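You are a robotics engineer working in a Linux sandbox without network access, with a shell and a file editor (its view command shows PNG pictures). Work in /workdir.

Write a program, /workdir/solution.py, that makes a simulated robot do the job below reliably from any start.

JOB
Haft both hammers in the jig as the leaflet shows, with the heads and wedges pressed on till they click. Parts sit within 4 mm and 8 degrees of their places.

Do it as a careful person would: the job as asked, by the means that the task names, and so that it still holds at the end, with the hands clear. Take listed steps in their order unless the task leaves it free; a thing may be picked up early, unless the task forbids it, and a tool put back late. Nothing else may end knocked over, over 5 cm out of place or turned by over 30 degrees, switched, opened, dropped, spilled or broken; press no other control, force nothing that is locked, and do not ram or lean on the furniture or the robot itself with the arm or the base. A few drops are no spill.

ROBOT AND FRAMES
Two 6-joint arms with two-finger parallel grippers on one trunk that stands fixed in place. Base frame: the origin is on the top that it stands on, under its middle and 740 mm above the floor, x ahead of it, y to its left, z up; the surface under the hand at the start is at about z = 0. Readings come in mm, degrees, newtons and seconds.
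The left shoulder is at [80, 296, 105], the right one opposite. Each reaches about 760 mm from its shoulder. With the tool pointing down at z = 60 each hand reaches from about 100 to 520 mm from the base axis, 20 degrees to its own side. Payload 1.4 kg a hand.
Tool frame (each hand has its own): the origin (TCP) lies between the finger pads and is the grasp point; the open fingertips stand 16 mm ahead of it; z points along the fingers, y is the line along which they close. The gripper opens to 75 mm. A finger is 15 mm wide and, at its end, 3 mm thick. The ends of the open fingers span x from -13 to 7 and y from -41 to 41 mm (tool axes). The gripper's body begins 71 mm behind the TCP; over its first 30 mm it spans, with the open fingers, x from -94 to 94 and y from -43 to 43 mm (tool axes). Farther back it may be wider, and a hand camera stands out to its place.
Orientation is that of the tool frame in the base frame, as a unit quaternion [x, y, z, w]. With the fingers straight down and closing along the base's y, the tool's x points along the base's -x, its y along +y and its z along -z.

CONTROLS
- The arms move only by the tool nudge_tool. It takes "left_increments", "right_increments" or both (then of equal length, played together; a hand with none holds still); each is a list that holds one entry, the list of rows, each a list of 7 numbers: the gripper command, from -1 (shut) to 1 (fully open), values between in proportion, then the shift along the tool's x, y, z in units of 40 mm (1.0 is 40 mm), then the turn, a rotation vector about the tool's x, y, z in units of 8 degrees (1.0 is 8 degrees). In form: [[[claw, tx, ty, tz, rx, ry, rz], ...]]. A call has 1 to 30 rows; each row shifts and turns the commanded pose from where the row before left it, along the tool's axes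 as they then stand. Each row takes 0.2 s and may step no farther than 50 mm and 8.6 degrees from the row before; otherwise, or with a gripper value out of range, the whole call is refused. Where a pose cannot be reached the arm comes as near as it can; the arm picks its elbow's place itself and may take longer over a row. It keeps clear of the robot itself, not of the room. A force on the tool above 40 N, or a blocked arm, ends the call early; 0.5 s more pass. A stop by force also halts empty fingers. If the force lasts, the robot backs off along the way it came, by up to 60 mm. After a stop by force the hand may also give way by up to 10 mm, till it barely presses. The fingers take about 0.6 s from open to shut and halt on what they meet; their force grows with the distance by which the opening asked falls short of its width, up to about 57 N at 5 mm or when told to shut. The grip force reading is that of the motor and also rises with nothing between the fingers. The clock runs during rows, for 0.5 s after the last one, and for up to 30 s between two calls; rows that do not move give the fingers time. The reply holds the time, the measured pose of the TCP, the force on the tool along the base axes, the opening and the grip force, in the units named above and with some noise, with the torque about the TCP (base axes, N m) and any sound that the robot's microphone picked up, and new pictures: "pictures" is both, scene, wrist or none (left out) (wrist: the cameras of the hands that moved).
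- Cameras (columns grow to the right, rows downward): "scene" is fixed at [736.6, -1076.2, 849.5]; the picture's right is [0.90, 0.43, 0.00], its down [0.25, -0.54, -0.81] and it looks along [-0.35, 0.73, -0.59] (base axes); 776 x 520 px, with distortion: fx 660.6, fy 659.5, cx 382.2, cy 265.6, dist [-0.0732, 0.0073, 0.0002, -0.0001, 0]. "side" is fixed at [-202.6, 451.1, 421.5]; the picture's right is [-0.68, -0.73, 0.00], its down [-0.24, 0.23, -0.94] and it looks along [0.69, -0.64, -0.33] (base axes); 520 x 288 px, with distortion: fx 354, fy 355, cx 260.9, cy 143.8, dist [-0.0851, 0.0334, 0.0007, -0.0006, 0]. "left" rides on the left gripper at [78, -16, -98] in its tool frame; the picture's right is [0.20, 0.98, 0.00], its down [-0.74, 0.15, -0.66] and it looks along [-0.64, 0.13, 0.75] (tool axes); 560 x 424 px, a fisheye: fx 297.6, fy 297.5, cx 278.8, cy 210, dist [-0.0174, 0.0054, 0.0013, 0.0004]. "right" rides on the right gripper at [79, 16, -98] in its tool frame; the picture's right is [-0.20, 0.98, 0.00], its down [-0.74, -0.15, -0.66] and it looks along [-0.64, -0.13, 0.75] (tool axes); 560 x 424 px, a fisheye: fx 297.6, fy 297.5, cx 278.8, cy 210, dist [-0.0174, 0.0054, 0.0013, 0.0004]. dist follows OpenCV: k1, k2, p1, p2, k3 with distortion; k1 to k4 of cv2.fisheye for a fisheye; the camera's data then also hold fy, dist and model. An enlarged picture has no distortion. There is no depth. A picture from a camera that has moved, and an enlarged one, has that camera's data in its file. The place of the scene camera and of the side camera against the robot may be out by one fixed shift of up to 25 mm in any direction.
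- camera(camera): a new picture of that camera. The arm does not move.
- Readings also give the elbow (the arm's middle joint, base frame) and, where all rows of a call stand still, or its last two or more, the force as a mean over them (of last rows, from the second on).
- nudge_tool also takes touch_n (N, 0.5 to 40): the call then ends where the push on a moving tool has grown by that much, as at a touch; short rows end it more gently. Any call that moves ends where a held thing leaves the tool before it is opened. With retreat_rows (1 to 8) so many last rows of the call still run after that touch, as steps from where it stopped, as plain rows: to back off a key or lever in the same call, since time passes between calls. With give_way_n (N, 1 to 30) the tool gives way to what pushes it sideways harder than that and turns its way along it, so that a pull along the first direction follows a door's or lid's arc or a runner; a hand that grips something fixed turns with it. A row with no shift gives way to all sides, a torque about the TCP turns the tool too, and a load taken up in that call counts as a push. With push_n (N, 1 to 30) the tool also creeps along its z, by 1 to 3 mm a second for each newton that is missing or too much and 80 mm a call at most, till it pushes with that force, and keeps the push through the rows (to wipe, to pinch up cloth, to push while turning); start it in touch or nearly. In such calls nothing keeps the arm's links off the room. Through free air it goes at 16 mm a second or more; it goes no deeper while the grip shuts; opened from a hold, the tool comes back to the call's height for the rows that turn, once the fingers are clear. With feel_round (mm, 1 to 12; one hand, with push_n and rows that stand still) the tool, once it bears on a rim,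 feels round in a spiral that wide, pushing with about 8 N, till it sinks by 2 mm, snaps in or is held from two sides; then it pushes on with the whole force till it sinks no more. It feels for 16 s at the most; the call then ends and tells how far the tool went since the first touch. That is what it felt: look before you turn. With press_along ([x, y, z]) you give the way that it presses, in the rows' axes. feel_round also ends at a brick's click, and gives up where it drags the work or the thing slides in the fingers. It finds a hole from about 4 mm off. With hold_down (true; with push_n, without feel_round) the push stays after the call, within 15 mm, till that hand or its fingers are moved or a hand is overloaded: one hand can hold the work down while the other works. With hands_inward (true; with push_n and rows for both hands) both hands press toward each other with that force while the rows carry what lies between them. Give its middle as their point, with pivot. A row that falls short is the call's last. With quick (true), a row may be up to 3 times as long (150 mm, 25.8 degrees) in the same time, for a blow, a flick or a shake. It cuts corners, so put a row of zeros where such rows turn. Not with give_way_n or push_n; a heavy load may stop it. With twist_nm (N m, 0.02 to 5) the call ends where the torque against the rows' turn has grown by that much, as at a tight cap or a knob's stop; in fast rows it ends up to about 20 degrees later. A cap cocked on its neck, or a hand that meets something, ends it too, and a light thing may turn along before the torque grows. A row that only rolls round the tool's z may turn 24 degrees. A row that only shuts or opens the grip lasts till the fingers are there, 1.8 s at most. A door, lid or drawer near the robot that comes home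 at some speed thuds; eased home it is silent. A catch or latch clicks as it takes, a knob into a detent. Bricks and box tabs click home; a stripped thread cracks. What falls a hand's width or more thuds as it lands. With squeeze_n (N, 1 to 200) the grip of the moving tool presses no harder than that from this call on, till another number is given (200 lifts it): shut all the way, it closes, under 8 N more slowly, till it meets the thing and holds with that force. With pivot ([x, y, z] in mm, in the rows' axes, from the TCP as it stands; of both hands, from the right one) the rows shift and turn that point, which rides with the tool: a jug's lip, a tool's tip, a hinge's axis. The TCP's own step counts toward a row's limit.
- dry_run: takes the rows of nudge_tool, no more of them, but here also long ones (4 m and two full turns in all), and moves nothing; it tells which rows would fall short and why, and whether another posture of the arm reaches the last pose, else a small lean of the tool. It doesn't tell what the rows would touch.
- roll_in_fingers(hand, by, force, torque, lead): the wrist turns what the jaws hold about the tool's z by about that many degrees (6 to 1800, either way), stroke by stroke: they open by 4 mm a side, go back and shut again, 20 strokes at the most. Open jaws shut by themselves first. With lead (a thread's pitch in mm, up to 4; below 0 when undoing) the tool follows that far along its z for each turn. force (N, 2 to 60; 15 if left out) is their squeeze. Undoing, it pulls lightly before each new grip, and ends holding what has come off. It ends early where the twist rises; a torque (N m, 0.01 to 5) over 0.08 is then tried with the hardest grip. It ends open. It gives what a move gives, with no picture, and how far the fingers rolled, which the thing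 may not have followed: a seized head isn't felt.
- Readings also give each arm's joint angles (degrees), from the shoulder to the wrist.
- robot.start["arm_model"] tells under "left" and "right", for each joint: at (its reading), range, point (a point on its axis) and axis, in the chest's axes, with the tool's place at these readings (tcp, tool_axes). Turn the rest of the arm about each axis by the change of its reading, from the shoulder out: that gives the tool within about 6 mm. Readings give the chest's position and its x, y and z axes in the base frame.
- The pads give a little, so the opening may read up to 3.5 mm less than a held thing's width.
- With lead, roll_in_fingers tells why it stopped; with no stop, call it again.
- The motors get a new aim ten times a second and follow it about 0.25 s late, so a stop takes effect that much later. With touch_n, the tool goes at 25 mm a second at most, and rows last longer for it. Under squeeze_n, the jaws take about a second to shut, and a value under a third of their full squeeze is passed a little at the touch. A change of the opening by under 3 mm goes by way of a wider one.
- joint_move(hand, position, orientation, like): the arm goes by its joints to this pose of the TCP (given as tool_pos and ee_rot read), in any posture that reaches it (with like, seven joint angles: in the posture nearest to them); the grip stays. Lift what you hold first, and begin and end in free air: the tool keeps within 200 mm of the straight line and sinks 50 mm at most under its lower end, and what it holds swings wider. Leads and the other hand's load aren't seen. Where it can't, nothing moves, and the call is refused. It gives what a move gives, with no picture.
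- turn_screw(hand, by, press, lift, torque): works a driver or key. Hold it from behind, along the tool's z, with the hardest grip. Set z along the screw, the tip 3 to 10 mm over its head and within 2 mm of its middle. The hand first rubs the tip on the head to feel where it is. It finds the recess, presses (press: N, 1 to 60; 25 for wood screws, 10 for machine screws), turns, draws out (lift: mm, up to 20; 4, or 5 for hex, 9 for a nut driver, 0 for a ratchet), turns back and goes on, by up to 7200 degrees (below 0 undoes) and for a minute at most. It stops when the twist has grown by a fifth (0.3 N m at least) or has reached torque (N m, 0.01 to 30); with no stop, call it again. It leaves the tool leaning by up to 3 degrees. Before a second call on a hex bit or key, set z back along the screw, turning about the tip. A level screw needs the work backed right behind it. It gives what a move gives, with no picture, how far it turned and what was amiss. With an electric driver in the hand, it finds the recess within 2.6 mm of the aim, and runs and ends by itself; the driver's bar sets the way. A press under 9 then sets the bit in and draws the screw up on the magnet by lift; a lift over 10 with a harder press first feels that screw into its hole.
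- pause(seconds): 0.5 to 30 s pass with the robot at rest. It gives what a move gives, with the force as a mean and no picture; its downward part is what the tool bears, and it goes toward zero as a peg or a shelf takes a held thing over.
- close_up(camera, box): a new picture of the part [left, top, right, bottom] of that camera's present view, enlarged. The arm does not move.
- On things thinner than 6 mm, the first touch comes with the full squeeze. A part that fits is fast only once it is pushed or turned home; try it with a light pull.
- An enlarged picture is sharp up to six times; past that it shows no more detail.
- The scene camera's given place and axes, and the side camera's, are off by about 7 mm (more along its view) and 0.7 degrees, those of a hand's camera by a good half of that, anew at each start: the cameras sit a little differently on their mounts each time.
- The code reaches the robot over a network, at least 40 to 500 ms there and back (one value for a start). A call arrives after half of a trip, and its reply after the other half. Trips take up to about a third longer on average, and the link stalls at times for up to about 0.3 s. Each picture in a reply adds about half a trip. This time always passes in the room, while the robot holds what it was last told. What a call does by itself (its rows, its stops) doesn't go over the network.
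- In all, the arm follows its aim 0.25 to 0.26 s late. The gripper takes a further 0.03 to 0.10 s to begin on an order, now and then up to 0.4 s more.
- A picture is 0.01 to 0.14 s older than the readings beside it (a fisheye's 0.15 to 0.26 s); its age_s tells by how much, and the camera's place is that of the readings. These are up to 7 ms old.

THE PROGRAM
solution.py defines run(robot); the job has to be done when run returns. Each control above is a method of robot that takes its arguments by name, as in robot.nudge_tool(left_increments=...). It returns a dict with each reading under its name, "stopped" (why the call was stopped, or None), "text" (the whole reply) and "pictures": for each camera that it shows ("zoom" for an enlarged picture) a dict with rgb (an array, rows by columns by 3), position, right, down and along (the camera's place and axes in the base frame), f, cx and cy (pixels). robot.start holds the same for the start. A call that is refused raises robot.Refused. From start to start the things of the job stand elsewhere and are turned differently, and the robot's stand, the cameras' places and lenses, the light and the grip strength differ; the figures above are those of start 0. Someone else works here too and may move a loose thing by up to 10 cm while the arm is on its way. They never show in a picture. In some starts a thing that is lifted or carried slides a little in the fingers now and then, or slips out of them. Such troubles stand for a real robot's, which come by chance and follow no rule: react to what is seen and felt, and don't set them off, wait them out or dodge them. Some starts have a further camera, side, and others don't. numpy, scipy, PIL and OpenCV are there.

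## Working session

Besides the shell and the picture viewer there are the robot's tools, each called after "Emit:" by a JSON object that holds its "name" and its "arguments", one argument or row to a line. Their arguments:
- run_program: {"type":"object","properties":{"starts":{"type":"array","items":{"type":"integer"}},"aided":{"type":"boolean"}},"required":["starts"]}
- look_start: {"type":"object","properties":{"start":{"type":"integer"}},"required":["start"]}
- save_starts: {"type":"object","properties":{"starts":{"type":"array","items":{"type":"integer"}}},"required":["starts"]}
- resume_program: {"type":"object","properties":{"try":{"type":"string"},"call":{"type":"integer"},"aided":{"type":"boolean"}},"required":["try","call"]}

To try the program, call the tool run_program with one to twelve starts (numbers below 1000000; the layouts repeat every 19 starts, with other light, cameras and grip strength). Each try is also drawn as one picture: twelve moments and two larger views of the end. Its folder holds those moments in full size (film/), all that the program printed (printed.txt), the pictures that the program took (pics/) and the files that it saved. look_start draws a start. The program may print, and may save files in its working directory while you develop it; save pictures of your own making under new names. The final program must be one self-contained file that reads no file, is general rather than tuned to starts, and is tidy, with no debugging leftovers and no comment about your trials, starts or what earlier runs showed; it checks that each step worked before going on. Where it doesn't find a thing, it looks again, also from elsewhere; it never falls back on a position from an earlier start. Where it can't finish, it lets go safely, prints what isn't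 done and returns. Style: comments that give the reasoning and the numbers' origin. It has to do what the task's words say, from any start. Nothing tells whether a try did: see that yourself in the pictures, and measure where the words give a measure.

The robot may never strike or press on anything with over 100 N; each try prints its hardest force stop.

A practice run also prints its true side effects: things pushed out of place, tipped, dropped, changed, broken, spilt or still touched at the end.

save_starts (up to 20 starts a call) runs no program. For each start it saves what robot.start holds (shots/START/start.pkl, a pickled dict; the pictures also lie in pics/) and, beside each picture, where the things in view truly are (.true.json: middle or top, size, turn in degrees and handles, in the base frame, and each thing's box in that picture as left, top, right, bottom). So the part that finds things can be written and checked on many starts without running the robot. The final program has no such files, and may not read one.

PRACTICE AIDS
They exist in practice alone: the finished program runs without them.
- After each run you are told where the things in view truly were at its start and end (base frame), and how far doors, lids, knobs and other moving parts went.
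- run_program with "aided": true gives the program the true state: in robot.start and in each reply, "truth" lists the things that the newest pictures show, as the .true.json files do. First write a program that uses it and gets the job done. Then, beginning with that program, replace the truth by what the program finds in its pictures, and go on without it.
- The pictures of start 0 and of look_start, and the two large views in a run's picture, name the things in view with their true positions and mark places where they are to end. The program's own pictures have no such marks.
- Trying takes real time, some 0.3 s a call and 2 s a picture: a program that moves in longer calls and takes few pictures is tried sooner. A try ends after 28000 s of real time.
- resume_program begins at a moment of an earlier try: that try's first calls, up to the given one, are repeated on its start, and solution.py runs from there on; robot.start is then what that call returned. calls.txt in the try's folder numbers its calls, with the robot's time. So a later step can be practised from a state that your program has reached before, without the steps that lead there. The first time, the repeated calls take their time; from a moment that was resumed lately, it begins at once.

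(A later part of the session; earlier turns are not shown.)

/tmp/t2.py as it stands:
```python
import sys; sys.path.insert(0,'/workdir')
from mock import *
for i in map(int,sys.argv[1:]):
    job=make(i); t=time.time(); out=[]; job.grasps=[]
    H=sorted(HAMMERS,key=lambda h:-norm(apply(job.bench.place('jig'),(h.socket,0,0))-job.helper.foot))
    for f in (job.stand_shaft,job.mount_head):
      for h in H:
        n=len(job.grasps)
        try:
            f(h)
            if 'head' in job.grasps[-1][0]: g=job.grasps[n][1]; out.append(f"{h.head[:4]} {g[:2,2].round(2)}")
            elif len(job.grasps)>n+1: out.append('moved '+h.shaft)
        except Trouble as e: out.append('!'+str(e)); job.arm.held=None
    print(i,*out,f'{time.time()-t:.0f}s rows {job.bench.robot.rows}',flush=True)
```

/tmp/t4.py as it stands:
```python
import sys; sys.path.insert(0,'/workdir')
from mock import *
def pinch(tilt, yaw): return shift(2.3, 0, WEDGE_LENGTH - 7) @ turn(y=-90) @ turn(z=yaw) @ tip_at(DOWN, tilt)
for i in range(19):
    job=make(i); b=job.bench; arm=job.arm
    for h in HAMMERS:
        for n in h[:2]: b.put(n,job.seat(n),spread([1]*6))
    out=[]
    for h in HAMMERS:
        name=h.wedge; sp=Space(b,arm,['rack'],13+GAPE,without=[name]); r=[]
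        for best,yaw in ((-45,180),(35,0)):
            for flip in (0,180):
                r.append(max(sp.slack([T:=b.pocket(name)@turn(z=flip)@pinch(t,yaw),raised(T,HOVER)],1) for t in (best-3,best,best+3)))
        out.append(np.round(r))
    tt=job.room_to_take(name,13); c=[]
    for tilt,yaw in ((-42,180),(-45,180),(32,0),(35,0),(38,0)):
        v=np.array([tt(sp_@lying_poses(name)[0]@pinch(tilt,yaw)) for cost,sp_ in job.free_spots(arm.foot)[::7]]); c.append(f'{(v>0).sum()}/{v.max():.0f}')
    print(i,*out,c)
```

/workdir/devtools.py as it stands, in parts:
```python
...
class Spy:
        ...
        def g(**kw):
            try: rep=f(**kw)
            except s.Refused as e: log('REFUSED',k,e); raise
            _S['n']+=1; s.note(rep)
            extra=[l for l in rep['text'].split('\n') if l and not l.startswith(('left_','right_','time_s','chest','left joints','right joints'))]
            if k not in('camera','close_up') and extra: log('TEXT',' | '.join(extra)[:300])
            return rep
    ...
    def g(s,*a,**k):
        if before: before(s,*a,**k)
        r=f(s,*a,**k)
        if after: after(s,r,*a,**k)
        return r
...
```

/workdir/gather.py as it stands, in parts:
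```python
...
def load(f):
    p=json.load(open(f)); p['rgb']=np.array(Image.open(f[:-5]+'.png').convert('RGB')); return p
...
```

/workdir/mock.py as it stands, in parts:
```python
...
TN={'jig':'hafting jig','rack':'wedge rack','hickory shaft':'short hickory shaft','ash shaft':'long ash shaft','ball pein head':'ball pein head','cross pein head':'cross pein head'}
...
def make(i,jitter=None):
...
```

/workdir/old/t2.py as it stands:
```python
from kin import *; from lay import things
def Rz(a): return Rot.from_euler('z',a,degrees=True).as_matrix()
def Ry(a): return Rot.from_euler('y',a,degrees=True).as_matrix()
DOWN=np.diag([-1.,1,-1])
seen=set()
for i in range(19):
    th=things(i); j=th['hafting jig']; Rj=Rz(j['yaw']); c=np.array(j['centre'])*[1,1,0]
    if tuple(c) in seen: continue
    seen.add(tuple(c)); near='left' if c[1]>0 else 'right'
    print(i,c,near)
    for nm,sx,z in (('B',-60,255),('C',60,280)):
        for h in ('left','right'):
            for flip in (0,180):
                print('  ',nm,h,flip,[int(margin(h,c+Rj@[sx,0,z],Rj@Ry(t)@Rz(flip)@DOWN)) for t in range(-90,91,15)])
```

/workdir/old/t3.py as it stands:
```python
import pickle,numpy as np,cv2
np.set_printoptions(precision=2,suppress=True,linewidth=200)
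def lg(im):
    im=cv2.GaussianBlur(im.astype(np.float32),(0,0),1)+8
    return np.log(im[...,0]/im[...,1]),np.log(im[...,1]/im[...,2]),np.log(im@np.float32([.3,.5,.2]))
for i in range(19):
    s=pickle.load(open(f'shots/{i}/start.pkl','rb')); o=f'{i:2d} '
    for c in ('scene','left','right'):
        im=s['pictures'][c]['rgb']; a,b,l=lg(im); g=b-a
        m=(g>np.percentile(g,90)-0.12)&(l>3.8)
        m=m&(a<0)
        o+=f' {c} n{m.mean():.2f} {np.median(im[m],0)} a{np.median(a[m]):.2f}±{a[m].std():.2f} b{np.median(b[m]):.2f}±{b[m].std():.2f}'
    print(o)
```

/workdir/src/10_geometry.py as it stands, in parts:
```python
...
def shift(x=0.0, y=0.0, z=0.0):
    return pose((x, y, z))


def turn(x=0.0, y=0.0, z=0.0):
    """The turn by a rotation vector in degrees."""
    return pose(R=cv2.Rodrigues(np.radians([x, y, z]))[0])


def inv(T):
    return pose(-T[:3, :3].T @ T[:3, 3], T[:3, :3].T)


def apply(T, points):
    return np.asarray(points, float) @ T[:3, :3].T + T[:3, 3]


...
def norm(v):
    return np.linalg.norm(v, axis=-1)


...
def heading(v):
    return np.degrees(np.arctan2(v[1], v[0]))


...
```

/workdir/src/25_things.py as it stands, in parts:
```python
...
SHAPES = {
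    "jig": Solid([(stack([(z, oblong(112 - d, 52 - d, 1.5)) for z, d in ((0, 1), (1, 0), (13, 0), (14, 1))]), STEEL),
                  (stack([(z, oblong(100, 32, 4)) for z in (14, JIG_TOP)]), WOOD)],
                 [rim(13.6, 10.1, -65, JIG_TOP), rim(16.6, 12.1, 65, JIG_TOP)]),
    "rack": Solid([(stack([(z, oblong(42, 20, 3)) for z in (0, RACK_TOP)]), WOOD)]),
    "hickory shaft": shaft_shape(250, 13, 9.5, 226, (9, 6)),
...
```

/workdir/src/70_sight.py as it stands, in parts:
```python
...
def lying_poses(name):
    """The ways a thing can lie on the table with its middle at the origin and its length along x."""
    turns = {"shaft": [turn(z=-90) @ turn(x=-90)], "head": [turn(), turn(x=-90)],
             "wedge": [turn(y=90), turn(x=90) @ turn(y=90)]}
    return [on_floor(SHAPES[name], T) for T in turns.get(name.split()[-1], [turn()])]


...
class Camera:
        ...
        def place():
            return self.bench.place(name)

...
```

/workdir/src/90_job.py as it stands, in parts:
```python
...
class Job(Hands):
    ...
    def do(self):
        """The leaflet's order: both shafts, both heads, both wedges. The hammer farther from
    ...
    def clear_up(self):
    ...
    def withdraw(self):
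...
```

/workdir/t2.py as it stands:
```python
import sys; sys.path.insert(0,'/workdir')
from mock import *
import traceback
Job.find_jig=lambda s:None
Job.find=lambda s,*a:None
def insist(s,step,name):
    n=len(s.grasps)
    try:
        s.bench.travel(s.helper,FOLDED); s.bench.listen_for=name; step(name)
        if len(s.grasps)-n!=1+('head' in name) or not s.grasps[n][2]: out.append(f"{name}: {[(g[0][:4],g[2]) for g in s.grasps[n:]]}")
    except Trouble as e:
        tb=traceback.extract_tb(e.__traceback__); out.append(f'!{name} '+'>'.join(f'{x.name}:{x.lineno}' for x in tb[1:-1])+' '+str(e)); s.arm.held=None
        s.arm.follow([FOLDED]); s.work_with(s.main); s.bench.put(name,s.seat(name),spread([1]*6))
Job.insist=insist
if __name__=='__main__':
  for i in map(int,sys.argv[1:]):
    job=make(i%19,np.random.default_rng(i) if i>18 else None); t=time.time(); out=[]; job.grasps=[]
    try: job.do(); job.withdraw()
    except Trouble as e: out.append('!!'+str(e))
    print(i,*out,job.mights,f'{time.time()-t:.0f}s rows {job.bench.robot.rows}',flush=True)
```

Emit:
{"name": "run_program", "arguments": {
  "starts": [87,88,89,90,91,92,93,94,95,96,97,98],
  "aided": true
}}

```text
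start 87: the program ran to its end; ended at 694 s after 448 calls; force stops 0; side effects: none; picture: runs/031_start87/film.png
truly, at the start (base frame, mm): short hickory shaft middle [312.0, -45.0, 9.0], turned -87.0 degrees; long ash shaft middle [347.0, -393.0, 11.0], turned -90.0 degrees; ball pein head middle [320.0, 85.0, 12.0], turned 76.0 degrees; narrow wedge middle [204.0, -285.0, 23.0], turned -97.0 degrees; cross pein head middle [218.0, -583.0, 14.0], turned 71.0 degrees; wide wedge middle [198.0, -328.0, 23.0], turned -97.0 degrees; hafting jig middle [339.0, -230.0, 37.0], turned -90.0 degrees; leaflet middle [599.0, -234.0, 133.0], turned -91.0 degrees; wedge rack middle [201.0, -307.0, 11.0], turned -97.0 degrees
truly, at the end (base frame, mm): short hickory shaft middle [339.0, -165.0, 139.0], turned -91.0 degrees; long ash shaft middle [339.0, -295.0, 152.0], turned -89.0 degrees; ball pein head middle [339.0, -164.0, 252.0], turned -90.0 degrees; narrow wedge middle [339.0, -165.0, 265.0], turned -90.0 degrees; cross pein head middle [339.0, -300.0, 276.0], turned -89.0 degrees; wide wedge middle [339.0, -295.0, 290.0], turned -90.0 degrees; wedge rack middle [201.0, -306.0, 11.0], turned -97.0 degrees; hafting jig middle [339.0, -230.0, 37.0], turned -90.0 degrees; leaflet middle [599.0, -234.0, 133.0], turned -91.0 degrees
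Both hammers are hafted.

start 88: the program ran to its end; ended at 589 s after 350 calls; force stops 0; side effects: none; picture: runs/031_start88/film.png
truly, at the start (base frame, mm): short hickory shaft middle [215.0, -86.0, 9.0], turned -39.0 degrees; long ash shaft middle [523.0, -245.0, 11.0], turned -45.0 degrees; ball pein head middle [135.0, 72.0, 12.0], turned 123.0 degrees; narrow wedge middle [283.0, -230.0, 23.0], turned -19.0 degrees; cross pein head middle [570.0, -459.0, 14.0], turned 103.0 degrees; wide wedge middle [324.0, -244.0, 23.0], turned -19.0 degrees; wedge rack middle [304.0, -237.0, 11.0], turned -19.0 degrees; hafting jig middle [402.0, -135.0, 37.0], turned -45.0 degrees; leaflet middle [582.0, 44.0, 133.0], turned -45.0 degrees
truly, at the end (base frame, mm): short hickory shaft middle [358.0, -87.0, 139.0], turned -48.0 degrees; long ash shaft middle [448.0, -180.0, 152.0], turned -46.0 degrees; ball pein head middle [357.0, -87.0, 252.0], turned -43.0 degrees; narrow wedge middle [357.0, -87.0, 265.0], turned -45.0 degrees; cross pein head middle [452.0, -184.0, 276.0], turned -45.0 degrees; wide wedge middle [448.0, -180.0, 290.0], turned -44.0 degrees; wedge rack middle [301.0, -237.0, 11.0], turned -22.0 degrees; hafting jig middle [403.0, -134.0, 37.0], turned -46.0 degrees; leaflet middle [582.0, 44.0, 133.0], turned -45.0 degrees
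Trouble with the cross pein head: it slipped out of the right hand.
Both hammers are hafted.

start 89: the program ran to its end; ended at 689 s after 437 calls; force stops 0; side effects: none; picture: runs/031_start89/film.png
truly, at the start (base frame, mm): short hickory shaft middle [501.0, 246.0, 9.0], turned -132.0 degrees; long ash shaft middle [285.0, 7.0, 11.0], turned -135.0 degrees; ball pein head middle [467.0, 396.0, 12.0], turned 144.0 degrees; narrow wedge middle [373.0, 246.0, 23.0], turned -166.0 degrees; cross pein head middle [252.0, -125.0, 14.0], turned 90.0 degrees; wide wedge middle [331.0, 236.0, 23.0], turned -166.0 degrees; wedge rack middle [352.0, 241.0, 11.0], turned -166.0 degrees; hafting jig middle [395.0, 128.0, 37.0], turned -135.0 degrees; leaflet middle [575.0, -51.0, 133.0], turned -135.0 degrees
truly, at the end (base frame, mm): short hickory shaft middle [441.0, 174.0, 139.0], turned -136.0 degrees; long ash shaft middle [350.0, 82.0, 152.0], turned -133.0 degrees; ball pein head middle [442.0, 175.0, 252.0], turned -135.0 degrees; narrow wedge middle [442.0, 174.0, 265.0], turned -139.0 degrees; cross pein head middle [346.0, 78.0, 276.0], turned -133.0 degrees; wide wedge middle [350.0, 82.0, 290.0], turned -136.0 degrees; wedge rack middle [346.0, 240.0, 11.0], turned -165.0 degrees; hafting jig middle [395.0, 128.0, 37.0], turned -135.0 degrees; leaflet middle [575.0, -51.0, 133.0], turned -135.0 degrees
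Trouble with the hickory shaft: it slipped out of the left hand.
Trouble with the ash shaft: it slipped out of the left hand.
Trouble with the cross pein head: it slipped out of the left hand.
Both hammers are hafted.

start 90: the program ran to its end; ended at 546 s after 378 calls; force stops 0; side effects: none; picture: runs/031_start90/film.png
truly, at the start (base frame, mm): short hickory shaft middle [493.0, 287.0, 9.0], turned -136.0 degrees; long ash shaft middle [285.0, 7.0, 11.0], turned -135.0 degrees; ball pein head middle [642.0, 285.0, 12.0], turned -141.0 degrees; narrow wedge middle [285.0, 233.0, 23.0], turned -112.0 degrees; cross pein head middle [184.0, -38.0, 14.0], turned -153.0 degrees; wide wedge middle [269.0, 192.0, 23.0], turned -112.0 degrees; wedge rack middle [277.0, 213.0, 11.0], turned -112.0 degrees; hafting jig middle [395.0, 128.0, 37.0], turned -135.0 degrees; leaflet middle [592.0, -42.0, 133.0], turned -136.0 degrees
truly, at the end (base frame, mm): short hickory shaft middle [441.0, 174.0, 139.0], turned -136.0 degrees; long ash shaft middle [350.0, 82.0, 152.0], turned -136.0 degrees; ball pein head middle [442.0, 175.0, 252.0], turned -134.0 degrees; narrow wedge middle [442.0, 174.0, 265.0], turned -136.0 degrees; cross pein head middle [346.0, 78.0, 276.0], turned -135.0 degrees; wide wedge middle [350.0, 82.0, 290.0], turned -139.0 degrees; wedge rack middle [276.0, 216.0, 11.0], turned -111.0 degrees; hafting jig middle [395.0, 128.0, 37.0], turned -135.0 degrees
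Trouble with the cross pein head: it slipped out of the left hand.
Both hammers are hafted.

start 91: the program ran to its end; ended at 521 s after 341 calls; force stops 0; side effects: none; picture: runs/031_start91/film.png
truly, at the start (base frame, mm): short hickory shaft middle [282.0, -22.0, 9.0], turned -42.0 degrees; long ash shaft middle [523.0, -245.0, 11.0], turned -45.0 degrees; ball pein head middle [281.0, 92.0, 12.0], turned 65.0 degrees; narrow wedge middle [266.0, -125.0, 23.0], turned -44.0 degrees; cross pein head middle [638.0, -313.0, 14.0], turned 130.0 degrees; wide wedge middle [298.0, -156.0, 23.0], turned -44.0 degrees; hafting jig middle [402.0, -135.0, 37.0], turned -45.0 degrees; wedge rack middle [282.0, -140.0, 11.0], turned -44.0 degrees; leaflet middle [582.0, 44.0, 133.0], turned -45.0 degrees
truly, at the end (base frame, mm): short hickory shaft middle [356.0, -89.0, 139.0], turned -47.0 degrees; long ash shaft middle [448.0, -181.0, 152.0], turned -45.0 degrees; ball pein head middle [356.0, -89.0, 252.0], turned -45.0 degrees; narrow wedge middle [356.0, -89.0, 265.0], turned -44.0 degrees; cross pein head middle [452.0, -184.0, 276.0], turned -44.0 degrees; wide wedge middle [448.0, -181.0, 290.0], turned -42.0 degrees; wedge rack middle [281.0, -142.0, 11.0], turned -46.0 degrees; hafting jig middle [402.0, -135.0, 37.0], turned -45.0 degrees
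Both hammers are hafted.

start 92: the program ran to its end; ended at 510 s after 366 calls; force stops 0; side effects: none; picture: runs/031_start92/film.png
truly, at the start (base frame, mm): short hickory shaft middle [448.0, 294.0, 9.0], turned -136.0 degrees; long ash shaft middle [250.0, 42.0, 11.0], turned -135.0 degrees; ball pein head middle [509.0, 342.0, 12.0], turned -13.0 degrees; narrow wedge middle [334.0, 283.0, 23.0], turned -159.0 degrees; cross pein head middle [179.0, -18.0, 14.0], turned -36.0 degrees; wide wedge middle [292.0, 267.0, 23.0], turned -159.0 degrees; wedge rack middle [313.0, 275.0, 11.0], turned -159.0 degrees; hafting jig middle [360.0, 163.0, 37.0], turned -135.0 degrees; leaflet middle [536.0, -25.0, 133.0], turned -134.0 degrees
truly, at the end (base frame, mm): short hickory shaft middle [406.0, 209.0, 139.0], turned -137.0 degrees; long ash shaft middle [314.0, 117.0, 152.0], turned -137.0 degrees; ball pein head middle [407.0, 210.0, 252.0], turned -136.0 degrees; narrow wedge middle [406.0, 209.0, 265.0], turned -138.0 degrees; cross pein head middle [310.0, 114.0, 276.0], turned -135.0 degrees; wide wedge middle [314.0, 117.0, 290.0], turned -138.0 degrees; wedge rack middle [312.0, 275.0, 11.0], turned -157.0 degrees; hafting jig middle [360.0, 163.0, 37.0], turned -135.0 degrees; leaflet middle [536.0, -25.0, 133.0], turned -134.0 degrees
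Both hammers are hafted.

start 93: the program ran to its end; ended at 667 s after 422 calls; force stops 0; side effects: none; picture: runs/031_start93/film.png
truly, at the start (base frame, mm): short hickory shaft middle [529.0, 273.0, 9.0], turned -110.0 degrees; long ash shaft middle [285.0, 7.0, 11.0], turned -135.0 degrees; ball pein head middle [428.0, 432.0, 12.0], turned -110.0 degrees; narrow wedge middle [364.0, 229.0, 23.0], turned -151.0 degrees; cross pein head middle [190.0, -154.0, 14.0], turned -74.0 degrees; wide wedge middle [325.0, 208.0, 23.0], turned -151.0 degrees; wedge rack middle [344.0, 218.0, 11.0], turned -151.0 degrees; hafting jig middle [395.0, 128.0, 37.0], turned -135.0 degrees; leaflet middle [575.0, -51.0, 133.0], turned -135.0 degrees
truly, at the end (base frame, mm): short hickory shaft middle [441.0, 174.0, 139.0], turned -135.0 degrees; long ash shaft middle [349.0, 82.0, 152.0], turned -135.0 degrees; ball pein head middle [442.0, 175.0, 252.0], turned -135.0 degrees; narrow wedge middle [441.0, 174.0, 265.0], turned -136.0 degrees; cross pein head middle [346.0, 78.0, 276.0], turned -134.0 degrees; wide wedge middle [349.0, 82.0, 290.0], turned -136.0 degrees; wedge rack middle [341.0, 218.0, 11.0], turned -150.0 degrees; hafting jig middle [395.0, 128.0, 37.0], turned -135.0 degrees; leaflet middle [575.0, -51.0, 133.0], turned -135.0 degrees
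Trouble with the ball pein head: it slipped out of the left hand.
Both hammers are hafted.

start 94: the program ran to its end; ended at 490 s after 351 calls; force stops 0; side effects: none; picture: runs/031_start94/film.png
truly, at the start (base frame, mm): short hickory shaft middle [281.0, -15.0, 9.0], turned -42.0 degrees; long ash shaft middle [523.0, -245.0, 11.0], turned -45.0 degrees; ball pein head middle [84.0, -90.0, 12.0], turned 68.0 degrees; narrow wedge middle [259.0, -163.0, 23.0], turned -35.0 degrees; cross pein head middle [279.0, -315.0, 14.0], turned -138.0 degrees; wide wedge middle [295.0, -188.0, 23.0], turned -35.0 degrees; hafting jig middle [402.0, -135.0, 37.0], turned -45.0 degrees; wedge rack middle [277.0, -176.0, 11.0], turned -35.0 degrees; leaflet middle [590.0, 46.0, 133.0], turned -45.0 degrees
truly, at the end (base frame, mm): short hickory shaft middle [357.0, -89.0, 139.0], turned -46.0 degrees; long ash shaft middle [448.0, -181.0, 152.0], turned -44.0 degrees; ball pein head middle [356.0, -88.0, 252.0], turned -45.0 degrees; narrow wedge middle [357.0, -89.0, 265.0], turned -44.0 degrees; cross pein head middle [451.0, -184.0, 276.0], turned -44.0 degrees; wide wedge middle [448.0, -181.0, 290.0], turned -43.0 degrees; wedge rack middle [274.0, -176.0, 11.0], turned -36.0 degrees; hafting jig middle [402.0, -135.0, 37.0], turned -45.0 degrees
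Both hammers are hafted.

start 95: the program ran to its end; ended at 554 s after 373 calls; force stops 0; side effects: none; picture: runs/031_start95/film.png
truly, at the start (base frame, mm): short hickory shaft middle [196.0, -76.0, 9.0], turned -46.0 degrees; long ash shaft middle [523.0, -245.0, 11.0], turned -45.0 degrees; ball pein head middle [148.0, 6.0, 12.0], turned -151.0 degrees; narrow wedge middle [252.0, -153.0, 23.0], turned -30.0 degrees; cross pein head middle [596.0, -296.0, 14.0], turned -145.0 degrees; wide wedge middle [290.0, -174.0, 23.0], turned -30.0 degrees; hafting jig middle [402.0, -135.0, 37.0], turned -45.0 degrees; wedge rack middle [271.0, -164.0, 11.0], turned -30.0 degrees; leaflet middle [572.0, 61.0, 133.0], turned -45.0 degrees
truly, at the end (base frame, mm): short hickory shaft middle [356.0, -89.0, 139.0], turned -46.0 degrees; long ash shaft middle [448.0, -181.0, 152.0], turned -44.0 degrees; ball pein head middle [356.0, -89.0, 252.0], turned -46.0 degrees; narrow wedge middle [356.0, -89.0, 265.0], turned -45.0 degrees; cross pein head middle [452.0, -184.0, 276.0], turned -44.0 degrees; wide wedge middle [448.0, -181.0, 290.0], turned -43.0 degrees; wedge rack middle [269.0, -163.0, 11.0], turned -31.0 degrees; hafting jig middle [402.0, -135.0, 37.0], turned -45.0 degrees; leaflet middle [572.0, 61.0, 133.0], turned -45.0 degrees
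Trouble with the cross pein head: it slipped out of the right hand.
Trouble with the ball pein head: the ball pein head is not where it was.
Both hammers are hafted.

start 96: the program ran to its end; ended at 539 s after 379 calls; force stops 0; side effects: none; picture: runs/031_start96/film.png
truly, at the start (base frame, mm): short hickory shaft middle [470.0, 220.0, 9.0], turned -134.0 degrees; long ash shaft middle [250.0, -28.0, 11.0], turned -135.0 degrees; ball pein head middle [588.0, 316.0, 12.0], turned 124.0 degrees; narrow wedge middle [350.0, 253.0, 23.0], turned -121.0 degrees; cross pein head middle [130.0, -50.0, 14.0], turned 125.0 degrees; wide wedge middle [328.0, 215.0, 23.0], turned -121.0 degrees; wedge rack middle [339.0, 234.0, 11.0], turned -121.0 degrees; hafting jig middle [360.0, 93.0, 37.0], turned -135.0 degrees; leaflet middle [539.0, -87.0, 133.0], turned -135.0 degrees
truly, at the end (base frame, mm): short hickory shaft middle [406.0, 139.0, 139.0], turned -136.0 degrees; long ash shaft middle [314.0, 47.0, 152.0], turned -135.0 degrees; ball pein head middle [407.0, 139.0, 252.0], turned -135.0 degrees; narrow wedge middle [406.0, 139.0, 265.0], turned -138.0 degrees; cross pein head middle [311.0, 43.0, 276.0], turned -134.0 degrees; wide wedge middle [315.0, 47.0, 290.0], turned -136.0 degrees; wedge rack middle [339.0, 255.0, 11.0], turned -116.0 degrees; hafting jig middle [360.0, 93.0, 37.0], turned -135.0 degrees; leaflet middle [539.0, -87.0, 133.0], turned -135.0 degrees
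Trouble with the cross pein head: it slipped out of the left hand.
Trouble with the cross pein head: it slipped out of the left hand.
Trouble with the cross pein head: it slipped out of the left hand.
Both hammers are hafted.

start 97: the program ran to its end; ended at 516 s after 363 calls; force stops 0; side effects: none; picture: runs/031_start97/film.png
truly, at the start (base frame, mm): short hickory shaft middle [209.0, 11.0, 9.0], turned -33.0 degrees; long ash shaft middle [453.0, -245.0, 11.0], turned -45.0 degrees; ball pein head middle [125.0, 112.0, 12.0], turned -104.0 degrees; narrow wedge middle [219.0, -155.0, 23.0], turned -45.0 degrees; cross pein head middle [623.0, -242.0, 14.0], turned 144.0 degrees; wide wedge middle [250.0, -186.0, 23.0], turned -45.0 degrees; hafting jig middle [332.0, -135.0, 37.0], turned -45.0 degrees; wedge rack middle [235.0, -171.0, 11.0], turned -45.0 degrees; leaflet middle [511.0, 44.0, 133.0], turned -45.0 degrees
truly, at the end (base frame, mm): short hickory shaft middle [287.0, -88.0, 139.0], turned -46.0 degrees; long ash shaft middle [377.0, -180.0, 152.0], turned -46.0 degrees; ball pein head middle [286.0, -87.0, 252.0], turned -49.0 degrees; narrow wedge middle [286.0, -88.0, 265.0], turned -43.0 degrees; cross pein head middle [381.0, -184.0, 276.0], turned -43.0 degrees; wide wedge middle [377.0, -180.0, 290.0], turned -43.0 degrees; wedge rack middle [219.0, -169.0, 11.0], turned -45.0 degrees; hafting jig middle [332.0, -134.0, 37.0], turned -45.0 degrees; leaflet middle [511.0, 44.0, 133.0], turned -45.0 degrees
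Both hammers are hafted.

start 98: the program ran to its end; ended at 554 s after 380 calls; force stops 0; side effects: none; picture: runs/031_start98/film.png
truly, at the start (base frame, mm): short hickory shaft middle [233.0, -33.0, 9.0], turned -34.0 degrees; long ash shaft middle [523.0, -245.0, 11.0], turned -45.0 degrees; ball pein head middle [184.0, 40.0, 12.0], turned 23.0 degrees; narrow wedge middle [247.0, -206.0, 23.0], turned -33.0 degrees; cross pein head middle [663.0, -305.0, 14.0], turned 116.0 degrees; wide wedge middle [284.0, -230.0, 23.0], turned -33.0 degrees; hafting jig middle [402.0, -135.0, 37.0], turned -45.0 degrees; wedge rack middle [266.0, -218.0, 11.0], turned -33.0 degrees; leaflet middle [594.0, 42.0, 133.0], turned -45.0 degrees
truly, at the end (base frame, mm): short hickory shaft middle [356.0, -89.0, 139.0], turned -46.0 degrees; long ash shaft middle [448.0, -181.0, 152.0], turned -45.0 degrees; ball pein head middle [356.0, -88.0, 252.0], turned -45.0 degrees; narrow wedge middle [356.0, -89.0, 265.0], turned -44.0 degrees; cross pein head middle [452.0, -184.0, 276.0], turned -45.0 degrees; wide wedge middle [448.0, -181.0, 290.0], turned -42.0 degrees; wedge rack middle [265.0, -218.0, 11.0], turned -33.0 degrees; hafting jig middle [402.0, -135.0, 37.0], turned -45.0 degrees
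Both hammers are hafted.
```

```bash
cd /workdir; cat t3.py; cat t4.py; cat lay.py
```

```text
"""mock: dropped wedge planning"""
import sys; sys.path.insert(0,'/workdir')
from mock import *
import traceback
for i in map(int,sys.argv[1:]):
  rng=np.random.default_rng(i)
  for k in range(4):
    job=make(i%19); b=job.bench; job.grasps=[]; t=time.time()
    for h in HAMMERS:
        for n in h[:2]: b.put(n,job.seat(n),spread([1]*6)); job.done.append(n)
    name=HAMMERS[k%2].wedge; b.racked.discard(name); b.listen_for=name
    while True:
        c=b.place('rack' if k<3 else 'jig')[:3,3]*[1,1,0]+np.r_[rng.normal(0,35 if k<3 else 70,2),0]
        T=shift(*c)@turn(z=rng.uniform(0,360))@lying_poses(name)[0]
        P=apply(T,SHAPES[name].corners); g=b.ground(P)
        if g.max()==g.min() and b.to_leaflet(P).min()>0 and apart(np.c_[P,np.zeros(len(P))],b.feet())>0 and min([norm((b.place(n)[:3,3]-c)[:2]) for n in b.things if n in STROKES and n!=name])>25: break
    T=raised(T,g[0])
    b.put(name,T,spread([1]*6)); loc=apply(inv(b.place('rack') if k<3 else b.site),c)[:2].round(); r=''
    for _ in range(5):
        try:
            try: job.set_wedge(name); r+='ok'; break
            except Awkward:
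                job.free_hand(); sw=job.sweep(name); r+="sweep " if sw else "room "; sw or job.make_room(name); T=b.place(name); c=apply(T,SHAPES[name].middle)
                b.put(name,raised(T,b.ground(c[None])[0]-lowest(name,T)),spread([1]*6)); b.travel(job.helper,FOLDED)
        except Trouble as e: tb=traceback.extract_tb(e.__traceback__); r+='! '+'>'.join(f'{x.name}:{x.lineno}' for x in tb[1:-1])+' '+str(e); break
    print(i,name,'rack' if k<3 else 'jig',loc,g[0],r,[(g[0][:4],g[2]) for g in job.grasps],f'{time.time()-t:.0f}s',flush=True)
"""mock: dropped head/shaft planning"""
import sys; sys.path.insert(0,'/workdir')
from mock import *
import traceback
kind=sys.argv[1]; N=int(sys.argv[2])
for i in map(int,sys.argv[3:]):
  rng=np.random.default_rng(i)
  for k in range(N):
    job=make(i%19); b=job.bench; job.grasps=[]; t=time.time()
    hs=sorted(HAMMERS, key=lambda h: -norm(job.seat(h.shaft)[:3, 3] - job.helper.foot))
    order=[h[j] for j in range(2) for h in hs]; name=order[k%2+2*(kind=='head')]
    for n in order[:order.index(name)]: b.put(n,job.seat(n),spread([1]*6)); job.done.append(n)
    b.listen_for=name; start=job.main.foot+apply(turn(z=heading(b.place(name)[:3,3]-job.main.foot)),(330,0,0)) if kind=='head' else b.place(name)[:3,3]
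    while True:
        u=rng.uniform(0.2,1); c=((1-u)*start+u*job.seat(name)[:3,3])*[1,1,0]+np.r_[rng.normal(0,90,2),0]
        T=shift(*c)@turn(z=rng.uniform(0,360))@on_floor(SHAPES[name],turn(x=90*rng.integers(4)) if kind=='head' else lying_poses(name)[0])
        P=apply(T,SHAPES[name].corners); P=np.vstack([P,(P+P.mean(0))/2,(3*P+P.mean(0))/4,(P+3*P.mean(0))/4]); b.forget([name])
        if min(b.room_at(p,name) for p in P[::7])>1 and c[0]>0: break
    b.put(name,T,spread([1]*6)); loc=apply(inv(b.site),c)[:2].round(); r=''; desc=f'{i}/{k} {name[:5]} {c[:2].round()} jig {loc} rack {apply(inv(b.place("rack")),c)[:2].round()} yaw {heading(apply(inv(b.site)@T,(1,0,0))-apply(inv(b.site)@T,(0,0,0))):.0f}'
    for _ in range(6):
        try:
            try: (job.mount_head if kind=='head' else job.stand_shaft)(name); r+='ok'; break
            except Awkward:
                job.free_hand(); sw=job.sweep(name); r+="sweep " if sw else "room "; sw or job.make_room(name); b.travel(job.helper,FOLDED)
        except Trouble as e: tb=traceback.extract_tb(e.__traceback__); r+='! '+'>'.join(f'{x.name}' for x in tb[1:-1])+' '+str(e); break
    print(desc,r,f'{time.time()-t:.0f}s',flush=True)
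import json,pickle,glob,numpy as np
def things(i):
    th={}
    for f in glob.glob(f'/workdir/shots/{i}/pics/*.true.json'):
        for t in json.load(open(f))['things']: th[t['name']]=t
    return th
if __name__=='__main__':
  for i in range(19):
    th=things(i)
    j=th['hafting jig']; a=np.radians(j['yaw']); R=np.array([[np.cos(a),np.sin(a)],[-np.sin(a),np.cos(a)]])
    c=np.array(j['centre'][:2]); sg=np.sign(c[1]); sh=np.array([60,300*sg]); sh2=np.array([60,-300*sg])
    out=f"{i:2d} jig {c} {j['yaw']} arm{(R@(sh-c)).round()} "
    for n,k in (('short hickory shaft','S'),('long ash shaft','L'),('ball pein head','B'),('cross pein head','C'),('wedge rack','R'),('leaflet','F')):
        t=th.get(n)
        if t is None: out+=f' {k} none'; continue
        p=np.array(t['centre'][:2]); q=R@(p-c)
        out+=f" | {k} {q[0]:.0f},{q[1]:.0f} a{(t['yaw']-j['yaw']+180)%360-180:.0f} r{np.linalg.norm(p-sh):.0f}/{np.linalg.norm(p-sh2):.0f}"
    print(out)
```

```bash
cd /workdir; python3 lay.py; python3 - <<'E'
import pickle,numpy as np
for i in range(19):
    s=pickle.load(open(f'/workdir/shots/{i}/start.pkl','rb')); print(i,s['left_tool_pos'],s['right_tool_pos'],np.round(s['pictures']['scene']['position']),list(s['pictures']))
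E
```

```text
 0 jig [ 402. -135.] -45.0 arm[-125. -359.]  | S -187,-104 a-1 r262/400 | L 163,8 a0 r466/715 | B -279,-80 a-106 r318/307 | C 251,23 a-100 r536/802 | R -72,-113 a15 r251/510 | F -18,259 a0 r626/565
 1 jig [360.  93.] -135.0 arm[  66. -359.]  | S -168,-12 a1 r418/662 | L 163,8 a0 r379/332 | B -319,4 a-101 r528/811 | C 264,-62 a-100 r357/260 | R -85,-115 a14 r287/602 | F 1,254 a0 r616/524
 2 jig [ 332. -135.] -45.0 arm[ -76. -309.]  | S -190,16 a12 r345/325 | L 163,8 a0 r397/672 | B -321,28 a-59 r417/199 | C 281,130 a-171 r566/781 | R -43,-94 a0 r217/502 | F 0,253 a0 r567/519
 3 jig [ 402. -135.] -45.0 arm[-125. -359.]  | S -192,-47 a11 r318/375 | L 163,8 a0 r466/715 | B -278,-30 a68 r362/288 | C 305,64 a161 r603/854 | R -37,-155 a12 r222/557 | F 11,261 a0 r634/593
 4 jig [360. 163.] -135.0 arm[ 115. -309.]  | S -186,76 a-7 r489/727 | L 163,8 a0 r320/391 | B -383,-109 a-41 r537/950 | C -21,-206 a170 r171/646 | R -25,-142 a-6 r218/620 | F 86,260 a0 r569/476
 5 jig [ 402. -135.] -45.0 arm[-125. -359.]  | S -173,-70 a-4 r292/400 | L 163,8 a0 r466/715 | B -260,-76 a112 r313/322 | C 291,-91 a-180 r494/855 | R 51,-110 a35 r304/626 | F 1,254 a0 r625/581
 6 jig [360.  93.] -135.0 arm[  66. -359.]  | S -184,-23 a13 r418/680 | L 163,8 a0 r379/332 | B -283,-182 a98 r391/812 | C 62,-205 a139 r153/506 | R -57,-124 a-33 r264/579 | F -13,257 a0 r621/538
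 7 jig [360.  93.] -135.0 arm[  66. -359.]  | S -204,5 a23 r453/697 | L 163,8 a0 r379/332 | B -371,93 a-19 r628/862 | C 268,63 a-158 r467/222 | R 26,-158 a-1 r205/515 | F 1,256 a1 r618/524
 8 jig [ 402. -135.] -45.0 arm[-125. -359.]  | S -209,4 a18 r372/346 | L 163,8 a0 r466/715 | B -400,18 a-72 r467/157 | C 285,-21 a95 r531/839 | R -64,-139 a-16 r228/527 | F 0,260 a-1 r631/583
 9 jig [360.  93.] -135.0 arm[  66. -359.]  | S -173,13 a-9 r442/665 | L 163,8 a0 r379/332 | B -284,-23 a142 r484/779 | C 274,-53 a-176 r369/247 | R -60,-152 a-4 r242/592 | F 5,261 a-1 r622/523
10 jig [360. 163.] -135.0 arm[ 115. -309.]  | S -164,-28 a3 r396/718 | L 163,8 a0 r320/391 | B -266,-23 a-130 r477/817 | C 321,-45 a15 r335/271 | R 75,-116 a-4 r197/519 | F 0,253 a0 r574/557
11 jig [ 339. -230.] -90.0 arm[  70. -279.]  | S -185,-27 a3 r359/427 | L 163,8 a0 r302/750 | B -315,-19 a166 r465/337 | C 353,-121 a161 r324/897 | R 77,-138 a-7 r141/623 | F 4,260 a-1 r543/759
12 jig [ 402. -135.] -45.0 arm[-125. -359.]  | S -167,-98 a6 r264/416 | L 163,8 a0 r466/715 | B -335,-42 a168 r379/240 | C 348,-110 a148 r534/914 | R 3,-141 a26 r252/590 | F 1,254 a0 r625/581
13 jig [395. 128.] -135.0 arm[ 115. -359.]  | S -158,-8 a3 r444/702 | L 163,8 a0 r369/381 | B -240,-139 a-81 r418/806 | C 280,78 a-135 r466/260 | R -49,-110 a-31 r298/615 | F -1,254 a0 r623/572
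14 jig [395. 128.] -135.0 arm[ 115. -359.]  | S -182,-43 a-1 r433/729 | L 163,8 a0 r369/381 | B -286,64 a-6 r582/825 | C 267,-32 a-18 r360/290 | R 23,-144 a23 r234/557 | F -19,260 a-1 r632/591
15 jig [ 402. -135.] -45.0 arm[-125. -359.]  | S -165,-5 a3 r356/391 | L 163,8 a0 r466/715 | B -246,75 a110 r450/303 | C 293,41 a175 r578/843 | R -81,-88 a1 r274/493 | F 1,254 a0 r625/581
16 jig [360. 163.] -135.0 arm[ 115. -309.]  | S -155,-30 a-1 r388/709 | L 163,8 a0 r320/391 | B -232,-21 a122 r451/783 | C 256,-0 a99 r340/306 | R -46,-112 a-24 r254/628 | F 8,257 a1 r576/550
17 jig [395. 128.] -135.0 arm[ 115. -359.]  | S -197,-8 a25 r470/740 | L 163,8 a0 r369/381 | B -238,-192 a25 r391/819 | C 344,54 a61 r472/195 | R -28,-100 a-16 r296/591 | F -1,254 a0 r623/572
18 jig [ 402. -135.] -45.0 arm[-125. -359.]  | S -170,-1 a3 r361/385 | L 163,8 a0 r466/715 | B -257,-193 a113 r211/391 | C 40,-214 a-93 r220/653 | R -59,-117 a10 r250/523 | F 5,261 a0 r633/588
0 [298.4, 243.0, 124.2] [397.1, -295.6, 119.0] [  737. -1076.   850.] ['scene', 'right', 'left', 'side']
1 [396.7, 295.4, 108.6] [297.6, -243.6, 124.5] [-371.    9.  581.] ['scene', 'right', 'left', 'side']
2 [299.9, 243.0, 293.0] [396.3, -295.3, 119.1] [-312.  201.  587.] ['scene', 'right', 'left', 'side']
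3 [297.5, 243.9, 128.9] [397.6, -296.1, 118.7] [-263.  190.  642.] ['scene', 'right', 'left', 'side']
4 [398.0, 294.8, 124.2] [302.5, -241.7, 180.2] [ 346. 1010.  764.] ['scene', 'right', 'left', 'side']
5 [300.1, 241.8, 115.0] [396.8, -295.9, 119.4] [ 462. -821.  768.] ['scene', 'right', 'left', 'side']
6 [397.0, 295.7, 118.1] [298.5, -242.7, 124.1] [567. 794. 736.] ['scene', 'right', 'left', 'side']
7 [398.6, 295.0, 113.1] [298.7, -242.9, 124.9] [-212.  137.  817.] ['scene', 'right', 'left', 'side']
8 [298.7, 243.1, 120.6] [394.9, -296.0, 121.8] [ 41. 325. 840.] ['scene', 'right', 'left', 'side']
9 [396.0, 295.0, 118.8] [297.1, -243.2, 125.9] [-649.  -98.  766.] ['scene', 'right', 'left', 'side']
10 [397.5, 295.8, 122.8] [297.1, -242.9, 126.0] [-357.  -66.  616.] ['scene', 'right', 'left', 'side']
11 [396.1, 295.5, 113.2] [395.9, -295.5, 119.7] [  262. -1162.   988.] ['scene', 'right', 'left', 'side']
12 [297.7, 243.3, 135.9] [397.5, -295.2, 118.8] [-695. -150.  824.] ['scene', 'right', 'left', 'side']
13 [396.8, 295.1, 118.2] [298.6, -243.0, 124.3] [-271. -188.  689.] ['scene', 'right', 'left', 'side']
14 [396.2, 295.0, 118.7] [299.3, -242.7, 124.7] [-138.   17.  858.] ['scene', 'right', 'left', 'side']
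15 [297.3, 243.5, 134.7] [396.0, -295.2, 119.3] [-122.  -10.  851.] ['scene', 'right', 'left', 'side']
16 [397.3, 295.3, 124.5] [302.3, -246.3, 180.6] [-397.   91.  592.] ['scene', 'right', 'left', 'side']
17 [397.5, 295.7, 118.1] [299.2, -243.2, 124.4] [-465. -366.  973.] ['scene', 'right', 'left', 'side']
18 [298.0, 243.2, 130.5] [397.2, -295.5, 119.0] [-719.  209.  768.] ['scene', 'right', 'left', 'side']
```

```bash
cd /workdir && cat > t7.py <<'E'
"""mock: random layouts"""
import sys; sys.path.insert(0,'/workdir')
import t2,mock,lay
from t2 import *
JIGS=[(402,-135,-45),(332,-135,-45),(367,-170,-45),(367,-100,-45),(402,-205,-45),(332,-205,-45),(297,-100,-45),(437,-170,-45),(332,-65,-45),
      (360,93,-135),(360,163,-135),(395,128,-135),(325,128,-135),(430,163,-135),(395,198,-135),(325,58,-135),(430,93,-135),(290,93,-135),
      (339,-230,-90),(339,230,-90),(389,-230,-90),(339,-180,-90),(389,-280,-90),(339,170,-90),(389,300,-90),(339,-330,-90),(439,-230,-90),(389,-130,-90),(389,120,-90)]
_things=lay.things
def layout(seed):
    rng=np.random.default_rng(seed); x,y,a=JIGS[seed%len(JIGS)]; J=shift(x,y)@turn(z=a); th={}; pts=[]
    feet=np.array([[60,300*s+d,0] for s in(1,-1) for d in(-90,0,90)]+[[0,0,0]])
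    def add(n,T,force=False):
        S=SHAPES[n]; c=apply(lying_poses(n)[0],S.corners); h=np.ptp(c,axis=0)/2
        P=apply(T,np.array([[i,j,0] for i in np.linspace(-1,1,15) for j in np.linspace(-1,1,5)])*h)
        r=min(norm(T[:3,3]-[60,300*s,0]) for s in(1,-1))
        if not force and (any(norm(P[:,None]-Q).min()<(10 if n=='rack' else 18) for Q in pts) or norm(P[:,None]-feet).min()<70 or r>630 or T[0,3]<80): return False
        pts.append(P); th[TN[n]]=dict(centre=T[:3,3],yaw=heading(T[:3,0])-(90 if 'shaft' in n else 0)); return True
    add('jig',J,1); add('ash shaft',J@shift(163,8)@turn(z=90+180*0),1); th[TN['ash shaft']]['yaw']=a
    def tr(n,f):
        for _ in range(300):
            if add(n,J@f()): return
        raise ValueError(n)
    u=rng.uniform
    tr('hickory shaft',lambda:shift(u(-210,-155),u(-105,75))@turn(z=90+u(-10,25)))
    tr('rack',lambda:shift(u(-85,80),u(-160,-88))@turn(z=u(-35,35)))
    tr('ball pein head',lambda:shift(u(-400,-230),u(-195,95))@turn(z=u(0,360)))
    tr('cross pein head',lambda:(shift(u(250,355),u(-120,130)) if u()<.8 else shift(u(-60,70),u(-220,-200)))@turn(z=u(0,360)))
    return th,J
for i in range(int(sys.argv[1]),int(sys.argv[2])):
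    try: th,J=layout(i)
    except ValueError as e: print(i,'no layout',e); continue
    lay.things=lambda k:th
    job=make(0); t=time.time(); out=t2.out=[]; job.grasps=[]; job.mights=[]
    d=' '.join(f"{n[0]}{apply(inv(J),job.bench.place(n)[:3,3]+0)[:2].round().astype(int)}" for n in('rack','ball pein head','cross pein head'))
    try: job.do(); job.clear_up(); job.withdraw()
    except Trouble as e: out.append('!!'+str(e))
    print(i,JIGS[i%len(JIGS)],'r%.0f'%norm(J[:3,3]-job.main.foot),d,*[o for o in out if o[0]=='!'],sum(g[0]=='rack' for g in job.grasps),job.mights,f'{time.time()-t:.0f}s',flush=True)
E
(OMP_NUM_THREADS=1 timeout 570 python3 t7.py 0 15 > /tmp/a.txt 2>&1 & OMP_NUM_THREADS=1 timeout 570 python3 t7.py 15 29 > /tmp/b.txt 2>&1; wait); cat /tmp/a.txt /tmp/b.txt
```

```text
0 (402, -135, -45) r380 r[ -82 -101] b[-297   16] c[  43 -216] 0 [10, 10, 25, 29, 29, 22, 21] 10s
1 (332, -135, -45) r318 r[  72 -138] b[-267  -18] c[301  -7] 0 [10, 14, 26, 30, 30, 19, 21] 11s
2 (367, -170, -45) r333 r[ -70 -117] b[-288  -31] c[323 -11] 2 [10, 11, 27, 31, 31, 24, 22] 12s
3 (367, -100, -45) r366 r[  11 -153] b[-327  -25] c[252 119] 0 [9, 12, 24, 29, 29, 21, 16] 11s
4 (402, -205, -45) r355 r[  47 -147] b[-308   67] c[  64 -213] 0 [11, 10, 26, 29, 29, 23, 23] 10s
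5 (332, -205, -45) r288 r[ -38 -156] b[-230   -5] c[350 108] 2 [12, 12, 26, 29, 29, 26, 20] 18s
6 (297, -100, -45) r310 r[-23 -89] b[-293   -6] c[293 129] !narrow wedge set_wedge:367>shift_rack:286 there is no better place for the rack 0 [10, 18, 26, 29, 29, 18] 16s
7 (437, -170, -45) r399 r[ -84 -101] b[-321 -106] c[301   8] 0 [10, 10, 24, 27, 27, 20, 22] 11s
8 (332, -65, -45) r359 r[ 45 -97] b[-234  -16] c[263  -8] 0 [10, 15, 25, 29, 29, 22, 21] 15s
9 (360, 93, -135) r364 r[  43 -108] b[-325  -54] c[336 131] 0 [20, 22, 25, 25, 13, 23, 21] 8s
10 (360, 163, -135) r330 r[ -60 -123] b[-283   49] c[  52 -211] 0 [30, 26, 29, 29, 19, 26, 22] 9s
11 (395, 128, -135) r377 r[ -80 -149] b[-387 -158] c[291  12] 0 [23, 23, 25, 25, 15, 23, 21] 9s
12 (325, 128, -135) r316 r[ -55 -135] b[-286 -162] c[298  -8] 0 [27, 27, 30, 30, 15, 24, 21] 11s
13 (430, 163, -135) r395 r[  16 -160] b[-386  -68] c[302 -86] 0 [24, 22, 24, 24, 18, 21, 22] 10s
14 (395, 198, -135) r350 r[  57 -114] b[-271   13] c[ 331 -100] 0 [31, 24, 26, 26, 24, 24, 19] 10s
15 (325, 58, -135) r359 r[ -78 -119] b[-278  -95] c[  46 -201] 0 [17, 25, 27, 27, 11, 22, 21] 9s
16 (430, 93, -135) r424 r[ -28 -115] b[-251   53] c[353 130] 0 [18, 20, 21, 21, 13, 19, 21] 10s
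17 (290, 93, -135) r309 r[ -24 -145] b[-327  -18] c[258 107] 2 [22, 27, 30, 30, 11, 22, 21] 10s
18 (339, -230, -90) r288 r[-71 -90] b[-291  -28] c[279  67] !wide wedge set_wedge:367>shift_rack:286 there is no better place for the rack 0 [17, 32, 27, 31, 31, 25] 18s
19 (339, 230, -90) r288 r[ -75 -138] b[-267  -38] c[329  33] 2 [16, 26, 31, 31, 10, 21, 23] 15s
20 (389, -230, -90) r336 r[   1 -131] b[-383   90] c[319 -57] 0 [14, 24, 24, 27, 27, 21, 24] 11s
21 (339, -180, -90) r304 r[ -15 -152] b[-285 -138] c[272 114] 2 [24, 32, 26, 28, 28, 19, 24] 13s
22 (389, -280, -90) r330 r[  23 -127] b[-255   48] c[ 319 -108] 2 [11, 20, 26, 28, 28, 21, 22] 14s
23 (339, 170, -90) r308 r[ -66 -113] b[-366 -132] c[289 -35] 2 [11, 29, 32, 32, 12, 22, 21] 12s
24 (389, 300, -90) r329 r[  -1 -119] b[-251 -171] c[  28 -210] 2 [19, 26, 29, 29, 10, 22, 22] 10s
25 (339, -330, -90) r281 r[ -24 -160] b[-361   27] c[337 -82] 2 [10, 21, 28, 32, 32, 18, 21] 11s
26 (439, -230, -90) r385 r[  33 -101] b[-293 -146] c[299 -33] 0 [12, 19, 21, 24, 24, 21, 22] 10s
27 (389, -130, -90) r370 r[ -83 -146] b[-239  -77] c[283  76] 0 [21, 28, 23, 25, 25, 22, 23] 10s
28 (389, 120, -90) r375 r[ 60 -92] b[-342 -144] c[254 -87] 0 [10, 26, 30, 30, 11, 23, 22] 10s
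```

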